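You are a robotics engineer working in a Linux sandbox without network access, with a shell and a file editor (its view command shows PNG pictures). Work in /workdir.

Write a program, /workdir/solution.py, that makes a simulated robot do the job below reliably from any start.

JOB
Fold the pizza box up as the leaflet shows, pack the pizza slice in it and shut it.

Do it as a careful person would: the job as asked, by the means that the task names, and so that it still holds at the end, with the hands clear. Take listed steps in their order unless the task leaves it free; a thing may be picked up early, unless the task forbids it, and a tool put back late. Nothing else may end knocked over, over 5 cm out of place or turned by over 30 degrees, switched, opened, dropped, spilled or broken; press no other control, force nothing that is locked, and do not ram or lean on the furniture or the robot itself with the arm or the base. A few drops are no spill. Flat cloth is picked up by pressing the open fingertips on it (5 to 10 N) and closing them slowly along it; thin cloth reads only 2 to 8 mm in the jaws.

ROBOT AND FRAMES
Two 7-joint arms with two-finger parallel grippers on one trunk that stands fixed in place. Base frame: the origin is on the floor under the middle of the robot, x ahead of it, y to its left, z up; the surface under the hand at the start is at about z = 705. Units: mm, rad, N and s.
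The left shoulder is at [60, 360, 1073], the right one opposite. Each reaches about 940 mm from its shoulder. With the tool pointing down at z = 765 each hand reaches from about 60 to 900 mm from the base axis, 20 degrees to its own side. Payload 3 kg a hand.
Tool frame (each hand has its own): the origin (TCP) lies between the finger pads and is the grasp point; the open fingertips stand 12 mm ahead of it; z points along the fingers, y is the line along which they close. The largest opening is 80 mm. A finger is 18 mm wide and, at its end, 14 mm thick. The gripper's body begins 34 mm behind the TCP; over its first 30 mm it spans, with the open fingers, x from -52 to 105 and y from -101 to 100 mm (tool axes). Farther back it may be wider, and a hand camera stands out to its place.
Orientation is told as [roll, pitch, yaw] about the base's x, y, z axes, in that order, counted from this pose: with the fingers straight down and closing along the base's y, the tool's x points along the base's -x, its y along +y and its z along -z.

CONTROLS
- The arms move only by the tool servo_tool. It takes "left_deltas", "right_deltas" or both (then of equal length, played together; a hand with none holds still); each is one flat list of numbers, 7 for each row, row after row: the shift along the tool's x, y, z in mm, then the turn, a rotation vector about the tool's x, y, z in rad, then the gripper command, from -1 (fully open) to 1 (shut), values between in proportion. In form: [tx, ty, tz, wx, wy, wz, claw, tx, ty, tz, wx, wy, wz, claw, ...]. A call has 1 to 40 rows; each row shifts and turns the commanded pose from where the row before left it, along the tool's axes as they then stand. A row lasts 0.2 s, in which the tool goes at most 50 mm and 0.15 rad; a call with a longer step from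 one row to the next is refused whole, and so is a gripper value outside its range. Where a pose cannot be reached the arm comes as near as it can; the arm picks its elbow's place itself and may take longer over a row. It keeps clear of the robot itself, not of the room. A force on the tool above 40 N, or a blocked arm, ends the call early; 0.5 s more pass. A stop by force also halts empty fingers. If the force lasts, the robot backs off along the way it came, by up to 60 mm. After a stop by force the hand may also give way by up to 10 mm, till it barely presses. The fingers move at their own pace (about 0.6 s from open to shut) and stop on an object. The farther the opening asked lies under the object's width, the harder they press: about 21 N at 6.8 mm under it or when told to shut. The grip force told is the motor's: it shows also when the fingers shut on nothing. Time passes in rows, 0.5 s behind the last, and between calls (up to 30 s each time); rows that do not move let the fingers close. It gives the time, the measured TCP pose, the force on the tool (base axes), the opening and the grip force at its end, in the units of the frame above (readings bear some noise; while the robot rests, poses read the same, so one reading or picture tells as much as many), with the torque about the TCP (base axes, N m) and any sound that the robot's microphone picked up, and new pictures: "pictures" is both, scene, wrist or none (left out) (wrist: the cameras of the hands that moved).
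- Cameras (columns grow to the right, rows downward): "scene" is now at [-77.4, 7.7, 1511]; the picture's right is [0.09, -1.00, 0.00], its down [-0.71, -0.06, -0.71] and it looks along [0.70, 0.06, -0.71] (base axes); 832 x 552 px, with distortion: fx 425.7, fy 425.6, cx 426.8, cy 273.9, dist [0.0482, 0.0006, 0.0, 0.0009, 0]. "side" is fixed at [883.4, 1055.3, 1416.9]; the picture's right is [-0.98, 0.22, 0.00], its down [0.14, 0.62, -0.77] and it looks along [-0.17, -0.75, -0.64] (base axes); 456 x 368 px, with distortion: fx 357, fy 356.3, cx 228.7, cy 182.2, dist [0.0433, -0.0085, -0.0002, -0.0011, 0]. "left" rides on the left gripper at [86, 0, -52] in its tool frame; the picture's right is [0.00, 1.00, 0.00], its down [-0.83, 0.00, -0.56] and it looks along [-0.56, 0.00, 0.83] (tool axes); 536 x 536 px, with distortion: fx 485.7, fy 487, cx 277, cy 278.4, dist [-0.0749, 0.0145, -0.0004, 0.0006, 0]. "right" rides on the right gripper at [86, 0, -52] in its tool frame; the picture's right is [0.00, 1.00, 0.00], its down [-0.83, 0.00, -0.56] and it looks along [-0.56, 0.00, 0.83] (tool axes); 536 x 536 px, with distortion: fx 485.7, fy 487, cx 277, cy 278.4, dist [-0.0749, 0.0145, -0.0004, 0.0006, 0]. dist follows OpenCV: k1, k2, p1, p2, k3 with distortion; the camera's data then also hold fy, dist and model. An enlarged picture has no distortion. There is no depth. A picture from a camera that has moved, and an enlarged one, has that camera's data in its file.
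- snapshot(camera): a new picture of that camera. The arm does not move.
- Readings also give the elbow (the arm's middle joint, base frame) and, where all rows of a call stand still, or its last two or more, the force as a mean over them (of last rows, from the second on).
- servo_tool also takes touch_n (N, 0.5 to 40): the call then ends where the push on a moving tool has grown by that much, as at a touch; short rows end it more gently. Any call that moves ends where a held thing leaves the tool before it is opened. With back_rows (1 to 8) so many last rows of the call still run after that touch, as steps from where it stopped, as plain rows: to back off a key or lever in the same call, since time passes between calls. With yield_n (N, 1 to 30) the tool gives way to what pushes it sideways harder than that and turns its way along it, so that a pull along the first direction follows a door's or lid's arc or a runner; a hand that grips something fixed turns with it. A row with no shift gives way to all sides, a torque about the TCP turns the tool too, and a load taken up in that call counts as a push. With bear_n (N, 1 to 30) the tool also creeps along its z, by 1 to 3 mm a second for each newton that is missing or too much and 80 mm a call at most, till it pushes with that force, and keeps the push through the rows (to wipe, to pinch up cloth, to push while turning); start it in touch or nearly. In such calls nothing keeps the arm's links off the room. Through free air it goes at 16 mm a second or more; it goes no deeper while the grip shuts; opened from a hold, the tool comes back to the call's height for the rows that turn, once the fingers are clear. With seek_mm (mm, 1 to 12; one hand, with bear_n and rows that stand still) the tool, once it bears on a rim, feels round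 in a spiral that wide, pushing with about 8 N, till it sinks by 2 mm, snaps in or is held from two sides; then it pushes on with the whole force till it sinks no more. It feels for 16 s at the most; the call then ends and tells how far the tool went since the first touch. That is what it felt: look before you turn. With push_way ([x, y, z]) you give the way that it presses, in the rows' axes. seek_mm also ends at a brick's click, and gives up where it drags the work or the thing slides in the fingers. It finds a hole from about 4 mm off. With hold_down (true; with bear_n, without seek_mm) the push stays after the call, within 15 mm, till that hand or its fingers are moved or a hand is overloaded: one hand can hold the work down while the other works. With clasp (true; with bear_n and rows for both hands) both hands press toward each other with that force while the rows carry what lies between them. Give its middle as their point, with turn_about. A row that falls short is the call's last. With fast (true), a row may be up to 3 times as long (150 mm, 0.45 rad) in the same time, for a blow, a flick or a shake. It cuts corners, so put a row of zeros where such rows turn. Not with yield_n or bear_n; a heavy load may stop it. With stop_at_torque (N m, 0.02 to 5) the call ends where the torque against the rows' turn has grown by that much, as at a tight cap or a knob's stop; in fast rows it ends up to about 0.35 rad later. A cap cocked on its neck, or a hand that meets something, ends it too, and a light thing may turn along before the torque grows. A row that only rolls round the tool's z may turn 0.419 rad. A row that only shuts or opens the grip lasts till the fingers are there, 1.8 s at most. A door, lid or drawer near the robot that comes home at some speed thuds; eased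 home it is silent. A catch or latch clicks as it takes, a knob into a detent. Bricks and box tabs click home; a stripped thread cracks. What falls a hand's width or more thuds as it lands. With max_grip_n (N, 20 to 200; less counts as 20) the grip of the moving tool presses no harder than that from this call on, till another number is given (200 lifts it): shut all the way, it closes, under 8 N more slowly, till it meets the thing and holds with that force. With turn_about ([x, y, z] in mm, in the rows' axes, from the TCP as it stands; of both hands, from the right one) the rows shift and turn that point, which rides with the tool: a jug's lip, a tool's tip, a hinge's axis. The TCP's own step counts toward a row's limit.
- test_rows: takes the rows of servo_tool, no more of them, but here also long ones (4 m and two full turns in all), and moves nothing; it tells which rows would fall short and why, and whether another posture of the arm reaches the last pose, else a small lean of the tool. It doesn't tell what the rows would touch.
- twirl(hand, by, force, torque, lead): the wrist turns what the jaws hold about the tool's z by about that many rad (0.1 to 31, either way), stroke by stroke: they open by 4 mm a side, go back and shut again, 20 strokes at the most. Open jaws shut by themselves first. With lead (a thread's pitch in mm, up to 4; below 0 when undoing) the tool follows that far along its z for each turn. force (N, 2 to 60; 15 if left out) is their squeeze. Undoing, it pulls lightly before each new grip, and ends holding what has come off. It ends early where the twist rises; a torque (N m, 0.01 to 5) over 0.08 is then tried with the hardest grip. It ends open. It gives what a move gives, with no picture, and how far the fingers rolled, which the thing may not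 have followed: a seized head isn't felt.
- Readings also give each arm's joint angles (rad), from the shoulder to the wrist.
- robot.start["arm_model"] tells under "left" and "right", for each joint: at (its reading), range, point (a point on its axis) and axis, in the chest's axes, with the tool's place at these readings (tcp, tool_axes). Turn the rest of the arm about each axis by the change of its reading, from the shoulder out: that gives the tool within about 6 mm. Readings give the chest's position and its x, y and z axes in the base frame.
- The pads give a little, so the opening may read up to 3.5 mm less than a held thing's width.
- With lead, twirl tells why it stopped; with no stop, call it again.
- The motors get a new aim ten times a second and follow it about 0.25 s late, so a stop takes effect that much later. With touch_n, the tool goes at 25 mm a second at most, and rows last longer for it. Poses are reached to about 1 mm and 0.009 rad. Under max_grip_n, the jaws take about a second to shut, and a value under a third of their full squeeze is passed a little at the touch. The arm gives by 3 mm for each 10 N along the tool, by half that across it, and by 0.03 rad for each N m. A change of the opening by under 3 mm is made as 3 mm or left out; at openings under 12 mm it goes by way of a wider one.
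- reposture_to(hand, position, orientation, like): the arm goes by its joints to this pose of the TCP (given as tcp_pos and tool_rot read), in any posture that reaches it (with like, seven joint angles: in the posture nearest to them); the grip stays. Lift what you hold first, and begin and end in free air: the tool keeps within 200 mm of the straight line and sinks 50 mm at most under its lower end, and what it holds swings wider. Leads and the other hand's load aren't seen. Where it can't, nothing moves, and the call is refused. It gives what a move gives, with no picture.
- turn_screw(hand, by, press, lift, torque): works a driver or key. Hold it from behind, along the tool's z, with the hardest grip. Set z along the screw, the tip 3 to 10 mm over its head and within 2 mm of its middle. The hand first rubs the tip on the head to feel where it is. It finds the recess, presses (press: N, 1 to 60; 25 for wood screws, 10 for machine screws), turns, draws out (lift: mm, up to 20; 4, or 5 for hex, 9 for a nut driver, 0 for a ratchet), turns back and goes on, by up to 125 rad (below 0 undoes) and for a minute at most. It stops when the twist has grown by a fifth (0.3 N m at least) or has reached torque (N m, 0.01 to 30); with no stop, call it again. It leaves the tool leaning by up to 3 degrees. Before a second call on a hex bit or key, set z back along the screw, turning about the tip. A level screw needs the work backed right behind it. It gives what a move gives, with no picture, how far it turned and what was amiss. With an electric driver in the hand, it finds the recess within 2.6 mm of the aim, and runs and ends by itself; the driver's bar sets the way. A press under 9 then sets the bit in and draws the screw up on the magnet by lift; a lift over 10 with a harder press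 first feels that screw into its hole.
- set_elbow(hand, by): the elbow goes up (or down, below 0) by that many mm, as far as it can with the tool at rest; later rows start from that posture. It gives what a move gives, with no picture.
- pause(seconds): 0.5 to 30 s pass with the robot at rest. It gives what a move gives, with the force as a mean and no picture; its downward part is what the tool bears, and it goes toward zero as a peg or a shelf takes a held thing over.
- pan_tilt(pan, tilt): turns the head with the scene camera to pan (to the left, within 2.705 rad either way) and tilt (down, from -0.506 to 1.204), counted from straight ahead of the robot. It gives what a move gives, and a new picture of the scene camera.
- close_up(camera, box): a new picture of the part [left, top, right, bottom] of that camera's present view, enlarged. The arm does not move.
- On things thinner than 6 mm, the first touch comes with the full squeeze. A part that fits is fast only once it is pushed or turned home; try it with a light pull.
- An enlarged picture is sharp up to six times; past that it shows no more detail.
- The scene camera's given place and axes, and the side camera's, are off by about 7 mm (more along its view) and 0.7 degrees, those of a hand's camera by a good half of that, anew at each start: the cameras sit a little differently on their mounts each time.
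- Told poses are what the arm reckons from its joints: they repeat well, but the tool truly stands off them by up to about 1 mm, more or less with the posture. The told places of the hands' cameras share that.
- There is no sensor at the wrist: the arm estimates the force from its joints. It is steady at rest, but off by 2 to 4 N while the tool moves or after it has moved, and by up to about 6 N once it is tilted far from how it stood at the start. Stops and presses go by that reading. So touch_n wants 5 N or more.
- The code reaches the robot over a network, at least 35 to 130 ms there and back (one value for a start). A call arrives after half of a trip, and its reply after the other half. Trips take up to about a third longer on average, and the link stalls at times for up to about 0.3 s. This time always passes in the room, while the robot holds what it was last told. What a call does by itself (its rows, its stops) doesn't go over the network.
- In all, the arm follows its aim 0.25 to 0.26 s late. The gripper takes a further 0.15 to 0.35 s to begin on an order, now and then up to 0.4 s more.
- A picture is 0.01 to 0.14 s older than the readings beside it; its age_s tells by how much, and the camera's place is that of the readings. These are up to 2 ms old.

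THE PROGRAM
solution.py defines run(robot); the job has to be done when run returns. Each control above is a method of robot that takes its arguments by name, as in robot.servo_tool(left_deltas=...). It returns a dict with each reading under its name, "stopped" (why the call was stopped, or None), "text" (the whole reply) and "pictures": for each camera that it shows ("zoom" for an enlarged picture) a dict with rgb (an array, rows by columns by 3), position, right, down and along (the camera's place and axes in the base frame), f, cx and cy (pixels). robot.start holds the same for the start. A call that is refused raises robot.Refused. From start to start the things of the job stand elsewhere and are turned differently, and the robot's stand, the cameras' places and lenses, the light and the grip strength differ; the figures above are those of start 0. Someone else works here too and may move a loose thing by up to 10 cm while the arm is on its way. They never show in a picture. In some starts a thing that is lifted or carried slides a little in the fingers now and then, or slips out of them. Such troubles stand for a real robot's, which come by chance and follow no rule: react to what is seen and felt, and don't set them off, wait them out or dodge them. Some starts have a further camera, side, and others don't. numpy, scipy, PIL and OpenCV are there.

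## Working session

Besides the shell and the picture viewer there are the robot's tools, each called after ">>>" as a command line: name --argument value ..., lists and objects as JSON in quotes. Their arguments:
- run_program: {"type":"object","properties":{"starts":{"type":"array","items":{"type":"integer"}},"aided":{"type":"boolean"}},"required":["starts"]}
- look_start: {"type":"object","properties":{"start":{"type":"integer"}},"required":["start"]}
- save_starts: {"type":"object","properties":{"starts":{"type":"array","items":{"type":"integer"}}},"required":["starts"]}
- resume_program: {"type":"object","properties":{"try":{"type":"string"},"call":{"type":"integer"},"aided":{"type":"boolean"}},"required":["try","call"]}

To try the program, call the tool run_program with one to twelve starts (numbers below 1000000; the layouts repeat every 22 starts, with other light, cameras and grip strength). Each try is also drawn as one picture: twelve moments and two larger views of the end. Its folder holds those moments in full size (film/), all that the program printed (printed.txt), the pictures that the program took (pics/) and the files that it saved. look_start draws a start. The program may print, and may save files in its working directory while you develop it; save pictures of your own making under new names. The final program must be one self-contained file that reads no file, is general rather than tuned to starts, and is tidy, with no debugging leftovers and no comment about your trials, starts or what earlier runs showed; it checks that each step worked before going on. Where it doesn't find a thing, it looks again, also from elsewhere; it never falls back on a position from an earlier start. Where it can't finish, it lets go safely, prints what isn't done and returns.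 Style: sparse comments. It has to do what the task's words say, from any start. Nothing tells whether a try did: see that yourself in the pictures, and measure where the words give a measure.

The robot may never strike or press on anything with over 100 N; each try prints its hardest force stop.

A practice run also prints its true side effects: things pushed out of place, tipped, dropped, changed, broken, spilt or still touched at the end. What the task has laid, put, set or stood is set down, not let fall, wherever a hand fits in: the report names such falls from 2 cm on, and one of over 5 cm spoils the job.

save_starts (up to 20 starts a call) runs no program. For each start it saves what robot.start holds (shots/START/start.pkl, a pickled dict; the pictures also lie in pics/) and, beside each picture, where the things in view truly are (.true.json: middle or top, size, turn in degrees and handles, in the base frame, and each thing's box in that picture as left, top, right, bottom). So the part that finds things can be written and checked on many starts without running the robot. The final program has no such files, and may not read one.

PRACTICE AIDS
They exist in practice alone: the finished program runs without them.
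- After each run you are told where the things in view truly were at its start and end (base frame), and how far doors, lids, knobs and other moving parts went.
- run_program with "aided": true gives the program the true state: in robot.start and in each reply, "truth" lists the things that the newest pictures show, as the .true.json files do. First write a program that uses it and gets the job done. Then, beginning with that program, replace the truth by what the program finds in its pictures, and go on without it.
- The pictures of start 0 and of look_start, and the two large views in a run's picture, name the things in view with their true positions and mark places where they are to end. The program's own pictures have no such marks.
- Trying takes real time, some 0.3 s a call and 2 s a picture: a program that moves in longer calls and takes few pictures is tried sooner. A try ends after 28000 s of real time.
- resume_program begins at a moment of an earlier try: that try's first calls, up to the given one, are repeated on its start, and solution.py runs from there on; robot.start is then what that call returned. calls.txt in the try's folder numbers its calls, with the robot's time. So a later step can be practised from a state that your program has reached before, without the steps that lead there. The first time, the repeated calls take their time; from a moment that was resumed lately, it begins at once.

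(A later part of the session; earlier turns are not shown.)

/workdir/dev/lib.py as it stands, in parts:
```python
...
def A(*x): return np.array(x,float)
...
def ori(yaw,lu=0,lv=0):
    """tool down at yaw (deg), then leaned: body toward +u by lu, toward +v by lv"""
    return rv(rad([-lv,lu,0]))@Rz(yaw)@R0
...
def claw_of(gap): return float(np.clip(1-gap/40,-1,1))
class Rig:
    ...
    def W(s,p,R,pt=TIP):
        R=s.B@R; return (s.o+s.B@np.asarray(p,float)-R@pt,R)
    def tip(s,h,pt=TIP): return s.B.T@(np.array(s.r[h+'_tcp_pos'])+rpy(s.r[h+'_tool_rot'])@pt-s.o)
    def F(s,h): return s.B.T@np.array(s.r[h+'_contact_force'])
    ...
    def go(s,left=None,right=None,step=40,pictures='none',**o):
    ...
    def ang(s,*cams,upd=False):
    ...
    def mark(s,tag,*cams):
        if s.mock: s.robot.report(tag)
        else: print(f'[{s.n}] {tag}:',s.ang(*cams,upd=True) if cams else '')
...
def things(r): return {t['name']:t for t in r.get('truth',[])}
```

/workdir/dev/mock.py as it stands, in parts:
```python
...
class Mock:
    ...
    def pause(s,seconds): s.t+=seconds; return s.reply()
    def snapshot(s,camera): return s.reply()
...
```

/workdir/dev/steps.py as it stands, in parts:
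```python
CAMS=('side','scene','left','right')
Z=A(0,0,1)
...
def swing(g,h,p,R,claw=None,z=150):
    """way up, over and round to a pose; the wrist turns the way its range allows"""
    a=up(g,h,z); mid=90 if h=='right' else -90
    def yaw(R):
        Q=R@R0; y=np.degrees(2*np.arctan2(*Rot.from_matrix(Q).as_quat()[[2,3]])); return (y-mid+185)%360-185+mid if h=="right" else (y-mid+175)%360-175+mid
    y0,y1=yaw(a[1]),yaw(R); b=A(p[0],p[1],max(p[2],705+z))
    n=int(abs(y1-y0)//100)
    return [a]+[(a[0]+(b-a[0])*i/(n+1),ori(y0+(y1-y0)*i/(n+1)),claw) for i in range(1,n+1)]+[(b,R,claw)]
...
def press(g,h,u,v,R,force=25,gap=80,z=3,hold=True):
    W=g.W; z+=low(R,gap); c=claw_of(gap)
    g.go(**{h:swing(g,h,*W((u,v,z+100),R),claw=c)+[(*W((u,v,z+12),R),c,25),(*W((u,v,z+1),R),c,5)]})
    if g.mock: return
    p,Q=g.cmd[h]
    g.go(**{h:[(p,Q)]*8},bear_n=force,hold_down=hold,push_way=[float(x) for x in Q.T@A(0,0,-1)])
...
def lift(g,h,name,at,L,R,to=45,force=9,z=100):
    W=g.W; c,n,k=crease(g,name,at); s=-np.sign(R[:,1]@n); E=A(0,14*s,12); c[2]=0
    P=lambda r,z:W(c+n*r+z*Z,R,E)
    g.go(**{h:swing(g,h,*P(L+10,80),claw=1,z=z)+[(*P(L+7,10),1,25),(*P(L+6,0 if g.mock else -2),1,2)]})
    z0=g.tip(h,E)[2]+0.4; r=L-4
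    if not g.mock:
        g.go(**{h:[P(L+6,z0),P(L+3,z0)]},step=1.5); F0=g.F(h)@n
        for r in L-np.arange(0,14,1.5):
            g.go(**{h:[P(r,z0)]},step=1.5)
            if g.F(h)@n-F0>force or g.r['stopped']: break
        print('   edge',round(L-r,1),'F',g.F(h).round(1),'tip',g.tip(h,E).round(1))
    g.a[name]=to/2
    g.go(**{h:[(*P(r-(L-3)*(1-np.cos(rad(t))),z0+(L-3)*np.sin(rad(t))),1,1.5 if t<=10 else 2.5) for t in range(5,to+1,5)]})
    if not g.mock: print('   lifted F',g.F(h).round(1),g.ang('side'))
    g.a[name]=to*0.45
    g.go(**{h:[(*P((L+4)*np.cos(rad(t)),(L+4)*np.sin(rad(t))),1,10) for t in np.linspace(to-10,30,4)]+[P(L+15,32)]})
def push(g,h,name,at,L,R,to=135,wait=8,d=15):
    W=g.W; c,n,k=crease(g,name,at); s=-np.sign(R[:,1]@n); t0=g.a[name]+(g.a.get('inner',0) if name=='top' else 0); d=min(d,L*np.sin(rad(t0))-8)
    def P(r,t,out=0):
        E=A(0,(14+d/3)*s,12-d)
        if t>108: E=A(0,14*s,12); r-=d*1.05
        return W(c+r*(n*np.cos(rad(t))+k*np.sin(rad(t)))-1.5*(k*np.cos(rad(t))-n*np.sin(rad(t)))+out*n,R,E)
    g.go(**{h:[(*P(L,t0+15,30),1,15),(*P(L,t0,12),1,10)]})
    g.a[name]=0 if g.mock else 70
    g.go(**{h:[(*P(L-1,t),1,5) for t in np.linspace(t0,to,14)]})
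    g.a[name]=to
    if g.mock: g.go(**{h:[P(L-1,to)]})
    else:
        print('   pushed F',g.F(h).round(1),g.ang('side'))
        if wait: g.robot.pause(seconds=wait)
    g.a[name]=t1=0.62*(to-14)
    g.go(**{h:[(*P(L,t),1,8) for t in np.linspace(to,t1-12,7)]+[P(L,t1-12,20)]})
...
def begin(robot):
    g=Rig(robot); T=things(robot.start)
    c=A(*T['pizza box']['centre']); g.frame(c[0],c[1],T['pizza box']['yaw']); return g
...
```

View /tmp/c.png

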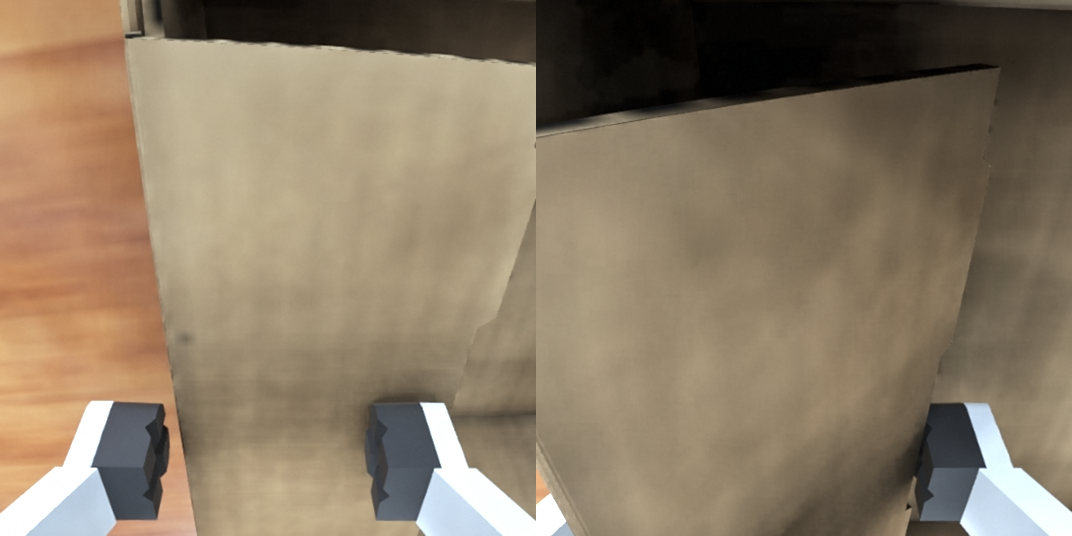

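View /workdir/dev/leaf.png

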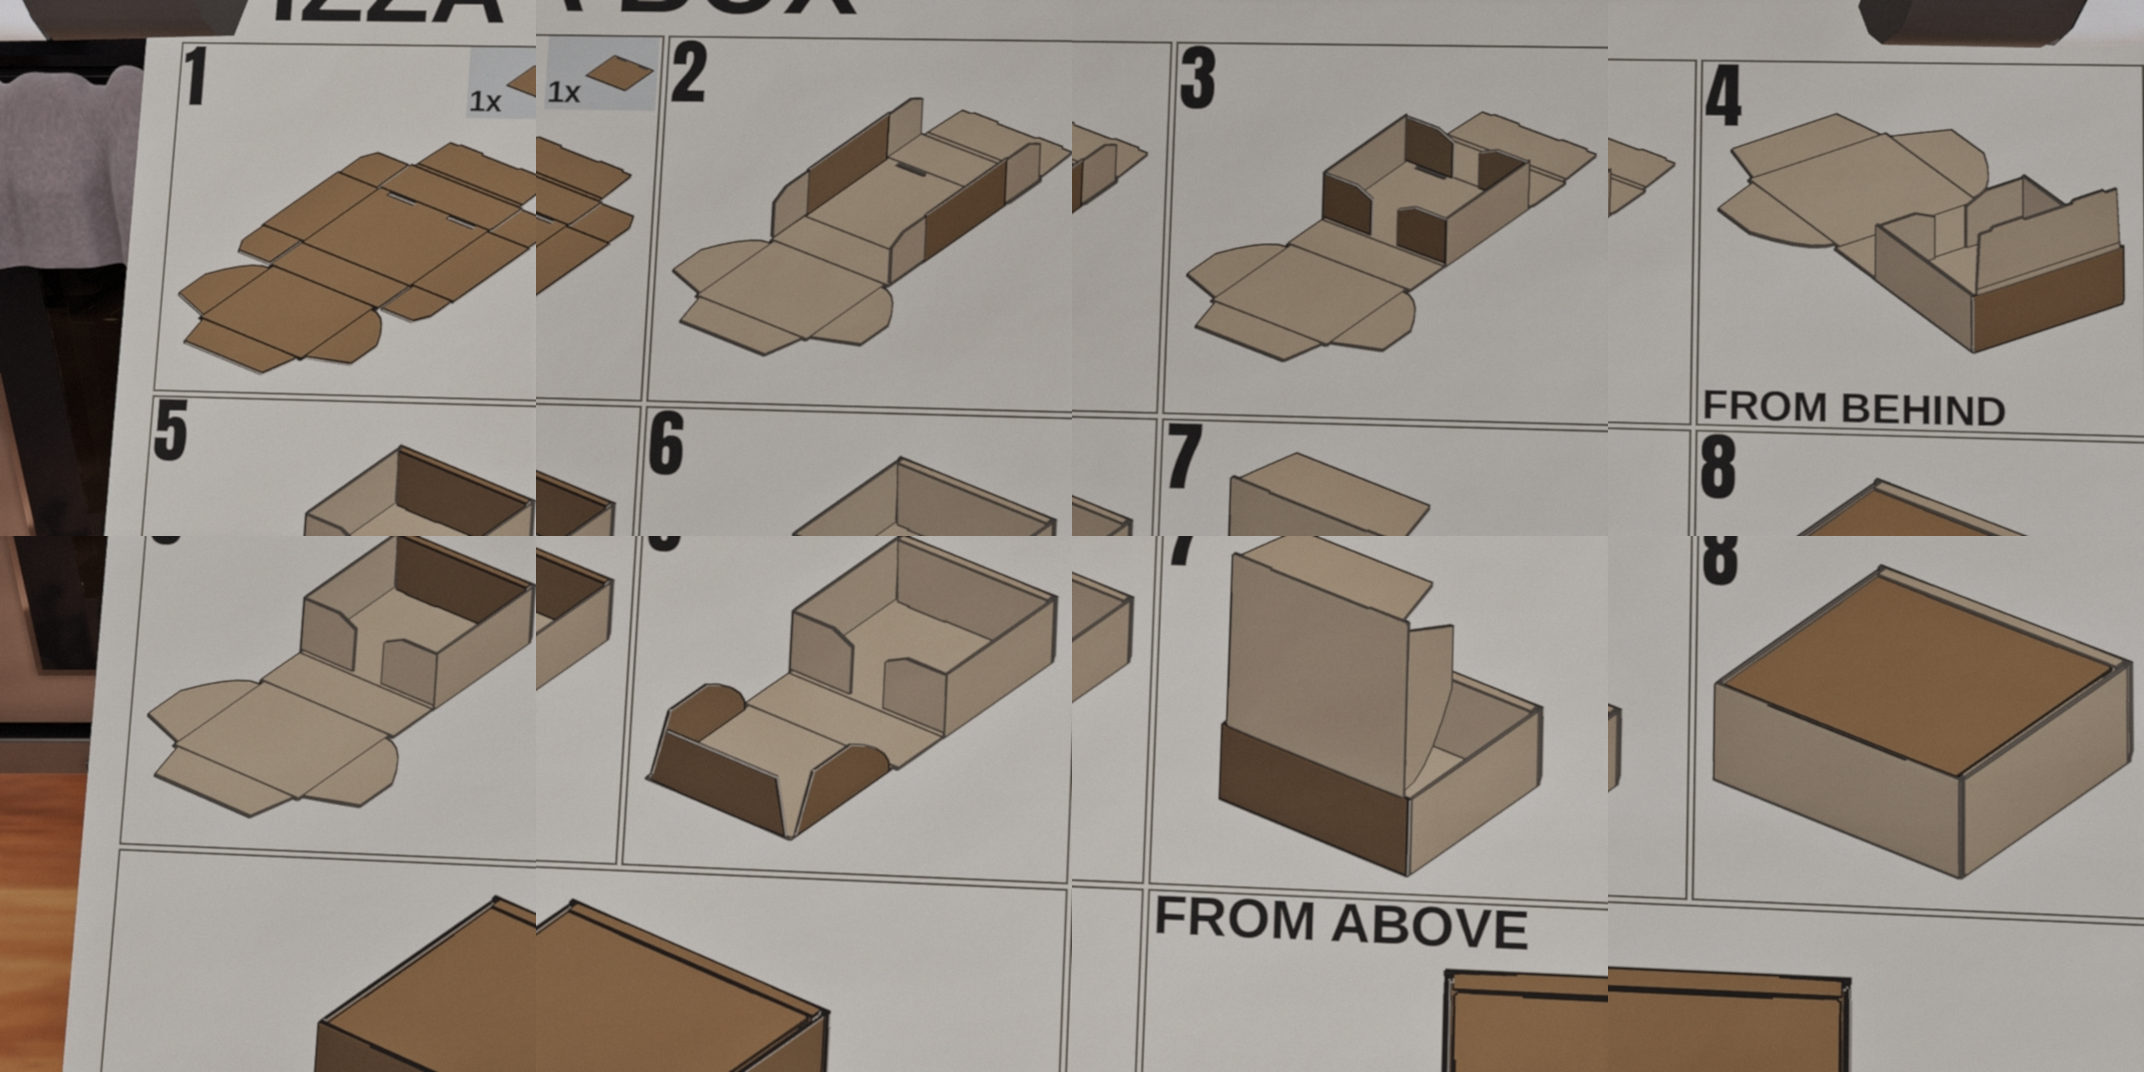

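```bash
cd /workdir; cat > dev/e10.py <<'E'
def run(robot):
    g=Rig(robot); h='right'; g.mark('x','side'); W=g.W; yaw=0; G=45; s=1
    def P(v,z,l,gap=G): return (*W((0,v,z),ori(yaw,0,-l),A(0,-s*gap/2,12)),claw_of(gap))
    def sh(t): print('  ',t,'gap',g.r[h+'_finger_gap'],g.r[h+'_gripper_force'],g.tip(h,A(0,-g.r[h+'_finger_gap']/2,12)).round(1),g.F(h).round(1),g.ang('side'))
    g.go(right=[P(-75.6,22,0,45)],max_grip_n=50); sh(45)
    for a,b in((42,33),(30,21),(18,12)):
        g.go(right=[P(-75.6,21.5,0,x) for x in np.arange(a,b-1,-3) for _ in(0,1)]); sh(b)
    g.go(right=[(*P(-75.6,21.5,0,10)[:2],1)]*4); sh('shut'); robot.snapshot(camera='right')
    g.go(right=[(*P(-75.6,21.5,0,10)[:2],claw_of(13))]*4); sh('13')
    p,R=g.cmd[h]; g.go(right=[(p,R)]*15,bear_n=26); sh('bear')
    p,R=g.cmd[h]; g.go(right=[(p,R,1)]*4); sh('shut')
    g.go(right=[(p,R,claw_of(30))]*4+[(p+A(0,0,70),R)]); sh('open'); robot.snapshot(camera='right')
    print({k:v for k,v in g.T.items() if 'inner' in k})
E
dev/mk steps e10
```

```text
(no output)
```

>>> resume_program --try "025_start20" --call 153 --aided true

```text
start 20: the program ran to its end; ended at 456 s after 21 calls; force stops 1, the hardest at 40 N; side effects: slice box front is still touched; slice box inner is still touched; slice box lid is still touched; picture: runs/026_start20/film.png
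truly, at the start (base frame, mm): pizza box middle [629.0, 32.0, 706.0], turned -13.0 degrees; pizza slice middle [638.0, -280.0, 726.0], turned -95.0 degrees; pizza box inside top [630.0, 33.0, 708.0], turned -13.0 degrees; pizza box left lid wing middle [583.0, 253.0, 706.0], turned to 0.0 degrees (shut 90.0, open 0.0); pizza box left back ear middle [548.0, 153.0, 706.0], turned to 0.0 degrees (shut 90.0, open 0.0); pizza box lid middle [674.0, 229.0, 706.0], turned to 0.0 degrees (shut 90.0, open 0.0); pizza box back wall middle [652.0, 133.0, 706.0], turned to -0.0 degrees (shut 90.0, open 0.0); pizza box lid flap middle [694.0, 320.0, 706.0], turned to 0.0 degrees (shut 90.0, open 0.0); pizza box left side middle [526.0, 55.0, 706.0], turned to -0.0 degrees (shut 90.0, open 0.0); pizza box right lid wing middle [767.0, 212.0, 706.0], turned to 0.0 degrees (shut 90.0, open 0.0); pizza plate middle [643.0, -280.0, 714.0], turned -95.0 degrees; pizza box right back ear middle [755.0, 106.0, 706.0], turned to 0.0 degrees (shut 90.0, open 0.0); pizza box inner wall middle [592.0, -133.0, 706.0], turned to -0.0 degrees (shut 90.0, open 0.0); pizza box right side middle [733.0, 8.0, 706.0], turned to -0.0 degrees (shut 90.0, open 0.0); pizza box wall top middle [599.0, -102.0, 706.0], turned to -0.0 degrees (shut 90.0, open 0.0); pizza box left front ear middle [504.0, -43.0, 706.0], turned to -0.0 degrees (shut 90.0, open 0.0)
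truly, at the end (base frame, mm): pizza box middle [590.0, 165.0, 736.0], turned -9.0 degrees; pizza box inside top [590.0, 166.0, 738.0], turned -9.0 degrees; pizza box inner wall middle [583.0, 119.0, 790.0], turned to 120.2 degrees (shut 90.0, open 0.0); pizza box front wall middle [579.0, 95.0, 776.0], turned to 88.2 degrees (shut 90.0, open 0.0); pizza box back wall middle [605.0, 265.0, 717.0], turned to -10.5 degrees (shut 90.0, open 0.0); pizza box wall top middle [580.0, 99.0, 809.0], turned to 12.4 degrees (shut 90.0, open 0.0); pizza box left front ear middle [531.0, 107.0, 777.0], turned to 89.4 degrees (shut 90.0, open 0.0); pizza box lid middle [619.0, 361.0, 707.0], turned to 18.2 degrees (shut 90.0, open 0.0); pizza box right back ear middle [650.0, 235.0, 757.0], turned to 81.8 degrees (shut 90.0, open 0.0); pizza box left back ear middle [553.0, 250.0, 757.0], turned to 81.6 degrees (shut 90.0, open 0.0); pizza box right side middle [668.0, 157.0, 766.0], turned to 86.3 degrees (shut 90.0, open 0.0); pizza box left side middle [513.0, 180.0, 766.0], turned to 86.3 degrees (shut 90.0, open 0.0); pizza box left lid wing middle [526.0, 378.0, 707.0], turned to 0.4 degrees (shut 90.0, open 0.0); pizza box lid flap middle [633.0, 453.0, 707.0], turned to 0.6 degrees (shut 90.0, open 0.0); pizza box leaflet middle [984.0, 374.0, 838.0], turned -83.0 degrees
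truly, parts that move: pizza box left lid wing turns from 90 (shut) to 0 (open) degrees: 0 at the start, 0 to 0.4 on the way, 0.4 at the end; pizza box left back ear turns from 90 (shut) to 0 (open) degrees: 0 at the start, 0 to 81.7 on the way, 81.6 at the end; pizza box lid turns from 90 (shut) to 0 (open) degrees: 0 at the start, 0 to 18.2 on the way, 18.2 at the end; pizza box back wall turns from 90 (shut) to 0 (open) degrees: -0 at the start, -14.7 to -0 on the way, -10.5 at the end; pizza box lid flap turns from 90 (shut) to 0 (open) degrees: 0 at the start, 0 to 0.6 on the way, 0.6 at the end; pizza box left side turns from 90 (shut) to 0 (open) degrees: -0 at the start, -0 to 86.3 on the way, 86.3 at the end; pizza box right lid wing turns from 90 (shut) to 0 (open) degrees: 0 at the start, 0 to 0 on the way, 0 at the end; pizza box right back ear turns from 90 (shut) to 0 (open) degrees: 0 at the start, 0 to 81.9 on the way, 81.8 at the end
[0] x: far=84 far_back=82 far_front=92 front=90 inner=108 near=84 near_back=82 near_front=92 top=25 @594,172,-7
   45 gap 46.2 5.2 [  1.8 -75.8  20.8] [-0.3  1.3 21.8] far_front=90 near_front=90 @594,172,-7
   33 gap 43.2 22.5 [  1.7 -76.9  20.9] [ 2.9  9.9 21.9] back=-7 inner=115 lid=5 top=24 @594,172,-7 tilt2
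   21 gap 42.2 20.0 [  1.1 -79.3  20.8] [ 5.3 19.6 17.1] back=-11 inner=117 lid=8 @594,171,-8 tilt3
   12 gap 41.0 22.2 [  0.2 -81.   20.7] [ 4.5 25.1 15.9] back=-15 inner=119 lid=10 @593,169,-8 tilt4
   shut gap 40.6 22.0 [  0.2 -82.1  20.9] [ 2.1 24.1 16.8] inner=121 top=21 @593,169,-8 tilt4
   13 gap 41.0 22.3 [ -0.4 -81.7  21.1] [ 2.2  3.6 -0.8] back=-5 inner=125 lid=4 top=15 @592,168,-8 tilt1
   bear gap 41.5 23.4 [  0.3 -80.4  21.2] [-9.1 -5.1 27.4] back=-3 inner=127 lid=2 top=11 @593,168,-8 tilt1
   shut gap 41.5 24.3 [  0.5 -80.3  21.1] [-7.3 -4.3 24.4]  @593,168,-8 tilt1
  ! 455.4 stopped in row 6 (left hand): the force on the tool passed its limit at 40 N (the readings are from after the stop); the commanded pose is now the measured one
   open gap 45.2 19.8 [ -3.3 -80.9  61.5] [-0.3 -0.2 -2.8] back=-11 far=86 front=88 inner=120 lid=18 near=86 @590,164,-9 tilt8
{'pizza box inner wall': {'name': 'pizza box inner wall', 'centre': [583.0, 119.0, 790.0], 'handles': [[585.0, 133.0, 774.0]], 'moves': 'turns', 'axis': [-0.99, 0.15, 0.0], 'pivot': [580.0, 100.0, 812.0], 'now': 120.1, 'shut_open': [90.0, 0.0]}}
```

```bash
cd /workdir
cat > dev/e10.py <<'E'
def run(robot):
    g=Rig(robot); h='right'; g.mark('x','side'); W=g.W; yaw=0; G=45; s=1
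    def P(v,z,l,gap=G): return (*W((0,v,z),ori(yaw,0,-l),A(0,-s*gap/2,12)),claw_of(gap))
    def sh(t): print('  ',t,'gap',g.r[h+'_finger_gap'],g.tip(h,A(0,-g.r[h+'_finger_gap']/2,12)).round(1),g.F(h).round(1),g.ang('side'))
    def bear(f,way=None,n=12):
        p,R=g.cmd[h]; o=dict(push_way=[float(x) for x in R.T@g.B@way]) if way is not None else {}
        g.go(right=[(p,R)]*n,bear_n=f,**o); sh(f'bear {f}')
    p=P(-165,58,40)
    g.go(**{h:swing(g,h,*P(-180,110,40)[:2],claw=p[2],z=130)+[(*p,20)]},max_grip_n=200)
    g.go(right=[(*P(v,z,l),5) for v,z,l in((-122,41,42),(-98,43,46),(-77,45,46))]+[(*P(-78,42,40,52),5),(*P(-79,36,30,60),5)]); sh('30')
    g.go(right=[(*P(-80,26,30,60),3)]); sh('26')
    bear(12,A(0,0,-1)); bear(18,A(0,0,-1)); robot.snapshot(camera='right')
    bear(22); bear(28); robot.snapshot(camera='right')
E
dev/mk steps e10
```

```text
(no output)
```

>>> resume_program --try "025_start20" --call 139 --aided true

```text
start 20: the program ran to its end; ended at 435 s after 16 calls; force stops 0; side effects: slice box front is still touched; slice box inner is still touched; slice box back is still touched; slice box roll is still touched; picture: runs/027_start20/film.png
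truly, at the start (base frame, mm): pizza box middle [629.0, 32.0, 706.0], turned -13.0 degrees; pizza slice middle [638.0, -280.0, 726.0], turned -95.0 degrees; pizza box inside top [630.0, 33.0, 708.0], turned -13.0 degrees; pizza box left lid wing middle [583.0, 253.0, 706.0], turned to 0.0 degrees (shut 90.0, open 0.0); pizza box left back ear middle [548.0, 153.0, 706.0], turned to 0.0 degrees (shut 90.0, open 0.0); pizza box lid middle [674.0, 229.0, 706.0], turned to 0.0 degrees (shut 90.0, open 0.0); pizza box back wall middle [652.0, 133.0, 706.0], turned to -0.0 degrees (shut 90.0, open 0.0); pizza box lid flap middle [694.0, 320.0, 706.0], turned to 0.0 degrees (shut 90.0, open 0.0); pizza box left side middle [526.0, 55.0, 706.0], turned to -0.0 degrees (shut 90.0, open 0.0); pizza box right lid wing middle [767.0, 212.0, 706.0], turned to 0.0 degrees (shut 90.0, open 0.0); pizza plate middle [643.0, -280.0, 714.0], turned -95.0 degrees; pizza box right back ear middle [755.0, 106.0, 706.0], turned to 0.0 degrees (shut 90.0, open 0.0); pizza box inner wall middle [592.0, -133.0, 706.0], turned to -0.0 degrees (shut 90.0, open 0.0); pizza box right side middle [733.0, 8.0, 706.0], turned to -0.0 degrees (shut 90.0, open 0.0); pizza box wall top middle [599.0, -102.0, 706.0], turned to -0.0 degrees (shut 90.0, open 0.0); pizza box left front ear middle [504.0, -43.0, 706.0], turned to -0.0 degrees (shut 90.0, open 0.0)
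truly, at the end (base frame, mm): pizza box middle [594.0, 173.0, 706.0], turned -7.0 degrees; pizza slice middle [638.0, -280.0, 726.0], turned -95.0 degrees; pizza box inside top [594.0, 174.0, 708.0], turned -7.0 degrees; pizza box front wall middle [585.0, 99.0, 736.0], turned to 90.8 degrees (shut 90.0, open 0.0); pizza box inner wall middle [589.0, 129.0, 756.0], turned to 86.5 degrees (shut 90.0, open 0.0); pizza box back wall middle [607.0, 275.0, 706.0], turned to -0.0 degrees (shut 90.0, open 0.0); pizza box wall top middle [585.0, 102.0, 768.0], turned to 32.9 degrees (shut 90.0, open 0.0); pizza box left front ear middle [535.0, 111.0, 739.0], turned to 93.3 degrees (shut 90.0, open 0.0); pizza box left back ear middle [553.0, 253.0, 739.0], turned to 81.7 degrees (shut 90.0, open 0.0); pizza box right back ear middle [655.0, 240.0, 739.0], turned to 81.9 degrees (shut 90.0, open 0.0); pizza box lid middle [620.0, 373.0, 707.0], turned to 0.3 degrees (shut 90.0, open 0.0); pizza box right side middle [674.0, 162.0, 736.0], turned to 82.9 degrees (shut 90.0, open 0.0); pizza box left side middle [515.0, 183.0, 736.0], turned to 82.9 degrees (shut 90.0, open 0.0); pizza box left lid wing middle [527.0, 388.0, 707.0], turned to 0.0 degrees (shut 90.0, open 0.0); pizza box lid flap middle [632.0, 466.0, 707.0], turned to 0.6 degrees (shut 90.0, open 0.0); pizza box leaflet middle [984.0, 374.0, 838.0], turned -83.0 degrees
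truly, parts that move: pizza box left lid wing turns from 90 (shut) to 0 (open) degrees: 0 at the start, 0 to 0 on the way, 0 at the end; pizza box left back ear turns from 90 (shut) to 0 (open) degrees: 0 at the start, 0 to 81.7 on the way, 81.7 at the end; pizza box lid turns from 90 (shut) to 0 (open) degrees: 0 at the start, 0 to 0.3 on the way, 0.3 at the end; pizza box back wall turns from 90 (shut) to 0 (open) degrees: -0 at the start, -0 to -0 on the way, -0 at the end; pizza box lid flap turns from 90 (shut) to 0 (open) degrees: 0 at the start, 0 to 0.6 on the way, 0.6 at the end; pizza box left side turns from 90 (shut) to 0 (open) degrees: -0 at the start, -0 to 82.9 on the way, 82.9 at the end; pizza box right lid wing turns from 90 (shut) to 0 (open) degrees: 0 at the start, 0 to 0 on the way, 0 at the end; pizza box right back ear turns from 90 (shut) to 0 (open) degrees: 0 at the start, 0 to 81.9 on the way, 81.9 at the end
[0] x: far=78 far_back=82 far_front=82 front=50 inner=47 near=79 near_back=82 near_front=82 top=11 @594,172,-7
   30 gap 60.2 [  0.8 -79.9  38.5] [-2.2 -4.4  5.2] far_front=94 front=91 inner=78 near_front=93 @594,172,-7
   26 gap 61.0 [  1.5 -79.8  33.2] [-3.9 -3.9 15.1] inner=83 @594,172,-7
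   bear 12 gap 60.5 [  1.4 -79.8  27.4] [-2.5 -2.2  8.6] far=80 inner=89 top=14 @594,172,-7
   bear 18 gap 61.0 [  2.3 -79.8  15.5] [-2.6 -1.1 13.5] far_front=92 inner=98 near=81 top=18 @594,172,-7
   bear 22 gap 60.7 [  3.1 -76.2  10.7] [-3.4 -4.4 21.1] far=82 inner=96 top=24 @594,172,-7
   bear 28 gap 60.5 [  2.8 -75.2  10.5] [ -6.9 -11.1  26.9] inner=87 top=33 @594,173,-7
```

```bash
cd /workdir
python3 - <<'E'
s=open('/workdir/dev/steps.py').read()
s=s.replace("def push(g,h,name,at,L,R,to=135,wait=8,d=15):","def push(g,h,name,at,L,R,to=135,wait=8,d=15,more=0):")
s=s.replace("""        if wait: g.robot.pause(seconds=wait)
    g.a[name]=t1=0.62*(to-14)""","""        if more:
            p,Q=g.cmd[h]; g.go(**{h:[(p,Q)]*15},bear_n=more); print('   bore',g.F(h).round(1),g.ang(*CAM))
        if wait: g.robot.pause(seconds=wait)
    g.a[name]=t1=0.62*(to-14)""")
s=s.replace("g.ang('side')","g.ang(*CAM)").replace("CAMS=('side','scene','left','right')","CAM=['side']").replace("np.arange(0,14,1.5)","np.arange(0,20,1.5)")
s=s.replace("g=Rig(robot); T=things(robot.start)","g=Rig(robot); T=things(robot.start); CAM[:]=[c for c in('side','scene','left') if c in robot.start['pictures']]")
open('/workdir/dev/steps.py','w').write(s)
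E
cat > dev/e11.py <<'E'
def run(robot):
    g=begin(robot)
    g.go(left=swing(g,'left',*g.W((-100,100,200),ori(-90))))
    press(g,'right',0,-168,ori(90,0,-12),25); g.mark('hold',*CAM)
    name='near'
    lift(g,'left',name,-35,59.3,ori(-90,5,2),to=65); g.mark('lift',*CAM)
    if g.a[name]<15: return
    push(g,'left',name,-35,59.3,ori(-90,0,2),135,8); g.mark('135',*CAM)
    push(g,'left',name,-35,59.3,ori(-90,0,2),135,8,more=22); g.mark('more',*CAM)
E
dev/mk steps e11; for s in 10 11 5 3; do python3 dev/mock.py $s; done
```

```text
hold           llim=24(q4) **plate=-2
lift           arms=35(15-8) lbox=10(body/near) llim=25(q4) **plate=-2
135            arms=31(15-15) lbox=18(body/near) **plate=-2 rbox=24(body/near_front)
more           arms=31(15-15) lbox=18(body/near) **plate=-2 rbox=24(body/near_front)
t 42.199999999999996
hold           plate=19
lift           lbox=10(body/near) plate=19
135            arms=31(15-15) lbox=18(body/near) plate=19 rbox=24(body/near_front)
more           arms=31(15-15) lbox=18(body/near) plate=19 rbox=24(body/near_front)
t 42.199999999999996
hold           llim=21(q4) plate=18
lift           **arms=11(15-8) lbox=10(body/near) plate=18
135            arms=20(15-8) lbox=18(body/near) plate=18 rbox=24(body/near_front)
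more           arms=20(15-8) lbox=18(body/near) plate=18 rbox=24(body/near_front)
t 42.4
hold           plate=19
lift           lbox=10(body/near) plate=19
135            arms=31(15-15) lbox=18(body/near) plate=19 rbox=24(body/near_front)
more           arms=31(15-15) lbox=18(body/near) plate=19 rbox=24(body/near_front)
t 42.4
```

>>> run_program --starts '[11,3,33,25]' --aided true

```text
start 11: the program ran to its end; ended at 77 s after 51 calls; force stops 0; side effects: slice box inner is still touched; picture: runs/028_start11/film.png
truly, at the start (base frame, mm): pizza box middle [656.0, 188.0, 706.0], turned -5.0 degrees; pizza slice middle [664.0, -178.0, 726.0], turned -74.0 degrees; pizza box inside top [656.0, 189.0, 708.0], turned -5.0 degrees; pizza plate middle [669.0, -177.0, 714.0], turned -74.0 degrees; pizza box left side middle [550.0, 197.0, 706.0], turned to -0.0 degrees (shut 90.0, open 0.0); pizza box left back ear middle [559.0, 297.0, 706.0], turned to 0.0 degrees (shut 90.0, open 0.0); pizza box left front ear middle [541.0, 97.0, 706.0], turned to -0.0 degrees (shut 90.0, open 0.0); pizza box inner wall middle [641.0, 19.0, 706.0], turned to -0.0 degrees (shut 90.0, open 0.0); pizza box back wall middle [665.0, 291.0, 706.0], turned to -0.0 degrees (shut 90.0, open 0.0); pizza box front wall middle [647.0, 84.0, 706.0], turned to -0.0 degrees (shut 90.0, open 0.0); pizza box left lid wing middle [580.0, 401.0, 706.0], turned to 0.0 degrees (shut 90.0, open 0.0); pizza box wall top middle [644.0, 52.0, 706.0], turned to -0.0 degrees (shut 90.0, open 0.0); pizza box lid middle [674.0, 389.0, 706.0], turned to 0.0 degrees (shut 90.0, open 0.0); coffee mill crank middle [790.0, -537.0, 903.0], turned to 0.0 degrees (shut 0.0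, open 360.0); coffee mill drawer middle [768.0, -470.0, 737.0], slid to 0.0 (shut 0.0, open 75.0); coffee mill middle [790.0, -470.0, 788.0], turned -90.0 degrees
truly, at the end (base frame, mm): pizza box middle [667.0, 187.0, 707.0], turned -7.0 degrees; pizza slice middle [664.0, -178.0, 726.0], turned -74.0 degrees; pizza box inner wall middle [647.0, 19.0, 706.0], turned to 0.2 degrees (shut 90.0, open 0.0); pizza box wall top middle [651.0, 51.0, 706.0], turned to -0.2 degrees (shut 90.0, open 0.0); pizza box front wall middle [655.0, 84.0, 707.0], turned to -0.0 degrees (shut 90.0, open 0.0); pizza box left side middle [589.0, 196.0, 736.0], turned to 87.8 degrees (shut 90.0, open 0.0); pizza box left front ear middle [572.0, 98.0, 736.0], turned to -11.9 degrees (shut 90.0, open 0.0); pizza box right front ear middle [760.0, 75.0, 707.0], turned to 0.3 degrees (shut 90.0, open 0.0); pizza plate middle [669.0, -177.0, 714.0], turned -74.0 degrees; pizza box right side middle [772.0, 175.0, 707.0], turned to 0.0 degrees (shut 90.0, open 0.0); pizza box left lid wing middle [597.0, 402.0, 706.0], turned to 0.0 degrees (shut 90.0, open 0.0); pizza box lid middle [690.0, 388.0, 707.0], turned to -0.0 degrees (shut 90.0, open 0.0); pizza box right lid wing middle [784.0, 380.0, 707.0], turned to 0.0 degrees (shut 90.0, open 0.0); upright tray middle [736.0, -10.0, 392.0], turned 0.0 degrees; pizza box lid flap middle [701.0, 481.0, 707.0], turned to 0.0 degrees (shut 90.0, open 0.0); treat tray middle [736.0, -240.0, 388.0], turned 0.0 degrees
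truly, parts that move: pizza box left side turns from 90 (shut) to 0 (open) degrees: -0 at the start, -0 to 147.8 on the way, 87.8 at the end; pizza box left back ear turns from 90 (shut) to 0 (open) degrees: 0 at the start, -27.6 to 0 on the way, -12.1 at the end; pizza box left front ear turns from 90 (shut) to 0 (open) degrees: -0 at the start, -27.3 to -0 on the way, -11.9 at the end; pizza box inner wall turns from 90 (shut) to 0 (open) degrees: -0 at the start, -0 to 0.2 on the way, 0.2 at the end; pizza box back wall turns from 90 (shut) to 0 (open) degrees: -0 at the start, -0.2 to -0 on the way, -0 at the end; pizza box front wall turns from 90 (shut) to 0 (open) degrees: -0 at the start, -0 to 0.1 on the way, -0 at the end; pizza box left lid wing turns from 90 (shut) to 0 (open) degrees: 0 at the start, 0 to 0 on the way, 0 at the end; pizza box wall top turns from 90 (shut) to 0 (open) degrees: -0 at the start, -0.2 to -0 on the way, -0.2 at the end
[3] hold:  @656,188,-5
   edge 15.0 F [-9.9  5.2  2.5] tip [-126.1  -32.8    1.1]
   lifted F [-5.8  4.1  6.4] near=66 @666,187,-7
[24] lift: near=31 @666,187,-7
   pushed F [-0.1 -1.2  3.9] near=131 @667,187,-7
[33] 135: near=77 @667,187,-7
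   pushed F [-1.3  0.   4.4] near=133 @667,187,-7
   bore [ 3.2  1.2 20.2] near=145 near_back=-18 near_front=-18 @667,187,-7
[46] more: near=88 near_back=-12 near_front=-12 @667,187,-7

start 3: the program ran to its end; ended at 72 s after 48 calls; force stops 0; side effects: slice box inner is still touched; picture: runs/028_start3/film.png
truly, at the start (base frame, mm): pizza box middle [635.0, 185.0, 706.0], turned -18.0 degrees; pizza slice middle [632.0, -128.0, 726.0], turned -89.0 degrees; pizza box inside top [636.0, 186.0, 708.0], turned -18.0 degrees; pizza box left back ear middle [565.0, 312.0, 706.0], turned to 0.0 degrees (shut 90.0, open 0.0); pizza box back wall middle [667.0, 283.0, 706.0], turned to -0.0 degrees (shut 90.0, open 0.0); pizza box left lid wing middle [608.0, 409.0, 706.0], turned to 0.0 degrees (shut 90.0, open 0.0); pizza box lid middle [697.0, 377.0, 706.0], turned to 0.0 degrees (shut 90.0, open 0.0); pizza box left side middle [534.0, 217.0, 706.0], turned to -0.0 degrees (shut 90.0, open 0.0); pizza plate middle [637.0, -128.0, 714.0], turned -89.0 degrees; pizza box right back ear middle [767.0, 248.0, 706.0], turned to 0.0 degrees (shut 90.0, open 0.0); pizza box lid flap middle [725.0, 467.0, 706.0], turned to 0.0 degrees (shut 90.0, open 0.0); pizza box right lid wing middle [788.0, 352.0, 706.0], turned to 0.0 degrees (shut 90.0, open 0.0); pizza box left front ear middle [504.0, 121.0, 706.0], turned to -0.0 degrees (shut 90.0, open 0.0); pizza box right side middle [736.0, 152.0, 706.0], turned to -0.0 degrees (shut 90.0, open 0.0); pizza box inner wall middle [584.0, 23.0, 706.0], turned to -0.0 degrees (shut 90.0, open 0.0); pizza box front wall middle [604.0, 86.0, 706.0], turned to -0.0 degrees (shut 90.0, open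 0.0)
truly, at the end (base frame, mm): pizza box middle [643.0, 183.0, 707.0], turned -19.0 degrees; pizza slice middle [632.0, -128.0, 726.0], turned -89.0 degrees; pizza box inner wall middle [588.0, 23.0, 706.0], turned to 0.2 degrees (shut 90.0, open 0.0); pizza box wall top middle [599.0, 54.0, 706.0], turned to -0.2 degrees (shut 90.0, open 0.0); pizza box front wall middle [609.0, 85.0, 707.0], turned to -0.0 degrees (shut 90.0, open 0.0); pizza box left side middle [569.0, 208.0, 736.0], turned to 87.3 degrees (shut 90.0, open 0.0); pizza box left front ear middle [532.0, 115.0, 736.0], turned to -10.5 degrees (shut 90.0, open 0.0); pizza box right front ear middle [711.0, 54.0, 707.0], turned to 0.7 degrees (shut 90.0, open 0.0); pizza plate middle [637.0, -128.0, 714.0], turned -89.0 degrees; pizza box right side middle [743.0, 149.0, 707.0], turned to 0.0 degrees (shut 90.0, open 0.0); pizza box left lid wing middle [620.0, 408.0, 706.0], turned to 0.0 degrees (shut 90.0, open 0.0); pizza box lid middle [708.0, 374.0, 707.0], turned to -0.0 degrees (shut 90.0, open 0.0); pizza box right back ear middle [775.0, 244.0, 707.0], turned to 0.1 degrees (shut 90.0, open 0.0); pizza box lid flap middle [738.0, 463.0, 707.0], turned to 0.0 degrees (shut 90.0, open 0.0); upright tray middle [736.0, 40.0, 392.0], turned 0.0 degrees; treat tray middle [736.0, -190.0, 388.0], turned 0.0 degrees
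truly, parts that move: pizza box left back ear turns from 90 (shut) to 0 (open) degrees: 0 at the start, -24.9 to 0 on the way, -10.7 at the end; pizza box back wall turns from 90 (shut) to 0 (open) degrees: -0 at the start, -0 to -0 on the way, -0 at the end; pizza box left lid wing turns from 90 (shut) to 0 (open) degrees: 0 at the start, 0 to 0 on the way, 0 at the end; pizza box lid turns from 90 (shut) to 0 (open) degrees: 0 at the start, 0 to 0 on the way, -0 at the end; pizza box left side turns from 90 (shut) to 0 (open) degrees: -0 at the start, -0 to 146.9 on the way, 87.3 at the end; pizza box right back ear turns from 90 (shut) to 0 (open) degrees: 0 at the start, 0 to 0.1 on the way, 0.1 at the end; pizza box lid flap turns from 90 (shut) to 0 (open) degrees: 0 at the start, 0 to 0 on the way, 0 at the end; pizza box right lid wing turns from 90 (shut) to 0 (open) degrees: 0 at the start, 0 to 0 on the way, 0 at the end
[3] hold:  @636,185,-18
   edge 10.5 F [-12.7   2.7   6.5] tip [-128.8  -33.2    1.2]
   lifted F [-11.    5.    6.3] near=64 @642,183,-19
[21] lift: near=29 @642,183,-19
   pushed F [-4.4 -2.1  4.6] near=132 @643,183,-19
[30] 135: near=78 @643,183,-19
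   pushed F [-3.3 -1.7  2.9] near=133 @643,183,-19
   bore [ 0.2 -0.  20. ] near=145 near_back=-17 near_front=-17 @643,183,-19
[43] more: near=87 near_back=-11 near_front=-10 @643,183,-19

start 33: the program ran to its end; ended at 74 s after 48 calls; force stops 0; side effects: slice box inner is still touched; picture: runs/028_start33/film.png
truly, at the start (base frame, mm): pizza box middle [656.0, 188.0, 706.0], turned -5.0 degrees; pizza slice middle [664.0, -178.0, 726.0], turned -74.0 degrees; pizza box inside top [656.0, 189.0, 708.0], turned -5.0 degrees; pizza plate middle [669.0, -177.0, 714.0], turned -74.0 degrees; coffee mill middle [790.0, -470.0, 788.0], turned -90.0 degrees; pizza box left side middle [550.0, 197.0, 706.0], turned to -0.0 degrees (shut 90.0, open 0.0); pizza box left back ear middle [559.0, 297.0, 706.0], turned to 0.0 degrees (shut 90.0, open 0.0); coffee mill drawer middle [768.0, -470.0, 737.0], slid to 0.0 (shut 0.0, open 75.0); pizza box inner wall middle [641.0, 19.0, 706.0], turned to -0.0 degrees (shut 90.0, open 0.0); coffee pad middle [900.0, -375.0, 723.0], turned 0.0 degrees; pizza box back wall middle [665.0, 291.0, 706.0], turned to -0.0 degrees (shut 90.0, open 0.0); pizza box left front ear middle [541.0, 97.0, 706.0], turned to -0.0 degrees (shut 90.0, open 0.0); coffee pad middle [900.0, -375.0, 711.0], turned 0.0 degrees; pizza box wall top middle [644.0, 52.0, 706.0], turned to -0.0 degrees (shut 90.0, open 0.0); pizza box left lid wing middle [580.0, 401.0, 706.0], turned to 0.0 degrees (shut 90.0, open 0.0); pizza box front wall middle [647.0, 84.0, 706.0], turned to -0.0 degrees (shut 90.0, open 0.0)
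truly, at the end (base frame, mm): pizza box middle [665.0, 187.0, 707.0], turned -6.0 degrees; pizza box inside top [666.0, 189.0, 708.0], turned -6.0 degrees; pizza box inner wall middle [646.0, 19.0, 706.0], turned to 0.2 degrees (shut 90.0, open 0.0); pizza box wall top middle [650.0, 51.0, 706.0], turned to -0.2 degrees (shut 90.0, open 0.0); pizza box front wall middle [654.0, 84.0, 707.0], turned to -0.0 degrees (shut 90.0, open 0.0); pizza box left side middle [588.0, 196.0, 736.0], turned to 88.0 degrees (shut 90.0, open 0.0); pizza box left front ear middle [571.0, 98.0, 736.0], turned to -12.2 degrees (shut 90.0, open 0.0); pizza box right front ear middle [760.0, 76.0, 707.0], turned to 1.0 degrees (shut 90.0, open 0.0); pizza box left back ear middle [593.0, 295.0, 736.0], turned to -12.3 degrees (shut 90.0, open 0.0); pizza box right side middle [771.0, 175.0, 707.0], turned to 0.0 degrees (shut 90.0, open 0.0); pizza box back wall middle [677.0, 290.0, 707.0], turned to -0.0 degrees (shut 90.0, open 0.0); pizza box left lid wing middle [595.0, 402.0, 707.0], turned to 0.0 degrees (shut 90.0, open 0.0); pizza box lid middle [688.0, 388.0, 707.0], turned to -0.0 degrees (shut 90.0, open 0.0); pizza box right back ear middle [782.0, 275.0, 707.0], turned to 0.0 degrees (shut 90.0, open 0.0); pizza box right lid wing middle [782.0, 381.0, 707.0], turned to 0.0 degrees (shut 90.0, open 0.0); upright tray middle [736.0, -10.0, 392.0], turned 0.0 degrees
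truly, parts that move: pizza box left side turns from 90 (shut) to 0 (open) degrees: -0 at the start, -0 to 148.2 on the way, 88 at the end; pizza box left back ear turns from 90 (shut) to 0 (open) degrees: 0 at the start, -27.8 to 0 on the way, -12.3 at the end; coffee mill drawer slides from 0 (shut) to 75 (open) mm: 0 at the start, 0 to 0 on the way, 0 at the end; pizza box inner wall turns from 90 (shut) to 0 (open) degrees: -0 at the start, -0 to 0.2 on the way, 0.2 at the end; pizza box back wall turns from 90 (shut) to 0 (open) degrees: -0 at the start, -0.4 to -0 on the way, -0 at the end; pizza box left front ear turns from 90 (shut) to 0 (open) degrees: -0 at the start, -27.8 to -0 on the way, -12.2 at the end; pizza box wall top turns from 90 (shut) to 0 (open) degrees: -0 at the start, -0.2 to -0 on the way, -0.2 at the end; pizza box left lid wing turns from 90 (shut) to 0 (open) degrees: 0 at the start, 0 to 0 on the way, 0 at the end
[3] hold:  @657,188,-5
   edge 10.5 F [-9.4  3.8  4.5] tip [-129.2  -33.4    1. ]
   lifted F [-6.2  4.7  6.2] near=64 @665,187,-6
[21] lift: near=29 @665,187,-6
   pushed F [-0.7 -2.4  2.9] near=133 @666,187,-7
[30] 135: near=78 @666,187,-7
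   pushed F [-3.3 -1.4  2.4] near=134 @666,187,-7
   bore [ 2.9  0.8 19.7] near=145 near_back=-19 near_front=-19 @666,187,-7
[43] more: near=88 near_back=-12 near_front=-12 @665,187,-6

start 25: the program ran to its end; ended at 73 s after 49 calls; force stops 0; side effects: slice box inner is still touched; picture: runs/028_start25/film.png
truly, at the start (base frame, mm): pizza box middle [635.0, 185.0, 706.0], turned -18.0 degrees; pizza slice middle [632.0, -128.0, 726.0], turned -89.0 degrees; pizza box inside top [636.0, 186.0, 708.0], turned -18.0 degrees; pizza box back wall middle [667.0, 283.0, 706.0], turned to -0.0 degrees (shut 90.0, open 0.0); pizza box left back ear middle [565.0, 312.0, 706.0], turned to 0.0 degrees (shut 90.0, open 0.0); pizza box lid middle [697.0, 377.0, 706.0], turned to 0.0 degrees (shut 90.0, open 0.0); pizza box left lid wing middle [608.0, 409.0, 706.0], turned to 0.0 degrees (shut 90.0, open 0.0); pizza box left side middle [534.0, 217.0, 706.0], turned to -0.0 degrees (shut 90.0, open 0.0); pizza box right back ear middle [767.0, 248.0, 706.0], turned to 0.0 degrees (shut 90.0, open 0.0); pizza box right lid wing middle [788.0, 352.0, 706.0], turned to 0.0 degrees (shut 90.0, open 0.0); pizza box lid flap middle [725.0, 467.0, 706.0], turned to 0.0 degrees (shut 90.0, open 0.0); pizza plate middle [637.0, -128.0, 714.0], turned -89.0 degrees; pizza box right side middle [736.0, 152.0, 706.0], turned to -0.0 degrees (shut 90.0, open 0.0); pizza box left front ear middle [504.0, 121.0, 706.0], turned to -0.0 degrees (shut 90.0, open 0.0); pizza box front wall middle [604.0, 86.0, 706.0], turned to -0.0 degrees (shut 90.0, open 0.0); coffee mill crank middle [790.0, -487.0, 903.0], turned to 0.0 degrees (shut 0.0, open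 360.0)
truly, at the end (base frame, mm): pizza box middle [644.0, 183.0, 707.0], turned -19.0 degrees; pizza slice middle [632.0, -128.0, 726.0], turned -89.0 degrees; pizza box inner wall middle [589.0, 23.0, 706.0], turned to 0.2 degrees (shut 90.0, open 0.0); pizza box wall top middle [599.0, 54.0, 706.0], turned to -0.2 degrees (shut 90.0, open 0.0); pizza box front wall middle [610.0, 85.0, 707.0], turned to -0.0 degrees (shut 90.0, open 0.0); pizza box left side middle [570.0, 208.0, 736.0], turned to 87.7 degrees (shut 90.0, open 0.0); pizza box left front ear middle [532.0, 116.0, 736.0], turned to -11.7 degrees (shut 90.0, open 0.0); pizza box right front ear middle [711.0, 54.0, 707.0], turned to 0.9 degrees (shut 90.0, open 0.0); pizza plate middle [637.0, -128.0, 714.0], turned -89.0 degrees; pizza box right side middle [744.0, 149.0, 707.0], turned to 0.0 degrees (shut 90.0, open 0.0); pizza box left lid wing middle [621.0, 408.0, 706.0], turned to 0.0 degrees (shut 90.0, open 0.0); pizza box lid middle [709.0, 375.0, 707.0], turned to -0.0 degrees (shut 90.0, open 0.0); pizza box right back ear middle [776.0, 244.0, 707.0], turned to 0.0 degrees (shut 90.0, open 0.0); pizza box lid flap middle [739.0, 463.0, 707.0], turned to -0.0 degrees (shut 90.0, open 0.0); upright tray middle [736.0, 40.0, 392.0], turned 0.0 degrees; treat tray middle [736.0, -190.0, 388.0], turned 0.0 degrees
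truly, parts that move: pizza box back wall turns from 90 (shut) to 0 (open) degrees: -0 at the start, -0.2 to -0 on the way, -0 at the end; pizza box left back ear turns from 90 (shut) to 0 (open) degrees: 0 at the start, -27.2 to 0 on the way, -11.8 at the end; pizza box lid turns from 90 (shut) to 0 (open) degrees: 0 at the start, 0 to 0.1 on the way, -0 at the end; pizza box left lid wing turns from 90 (shut) to 0 (open) degrees: 0 at the start, 0 to 0 on the way, 0 at the end; pizza box left side turns from 90 (shut) to 0 (open) degrees: -0 at the start, -0 to 147.7 on the way, 87.7 at the end; pizza box right back ear turns from 90 (shut) to 0 (open) degrees: 0 at the start, 0 to 0 on the way, 0 at the end; pizza box right lid wing turns from 90 (shut) to 0 (open) degrees: 0 at the start, 0 to 0 on the way, 0 at the end; pizza box lid flap turns from 90 (shut) to 0 (open) degrees: 0 at the start, 0 to 0 on the way, -0 at the end
[3] hold:  @636,185,-18
   edge 12.0 F [-12.4   6.6   4.4] tip [-128.8  -33.7    0.9]
   lifted F [-6.   6.8  7.1] near=66 @643,183,-19
[22] lift: near=30 @643,183,-19
   pushed F [-0.9 -0.2  4.6] near=133 @644,183,-19
[31] 135: near=78 @644,183,-19
   pushed F [-1.9 -0.9  1.6] near=134 @644,183,-19
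   bore [ 3.8 -0.2 20.2] near=145 near_back=-18 near_front=-18 @644,183,-19
[44] more: near=88 near_back=-12 near_front=-12 @644,183,-19
```

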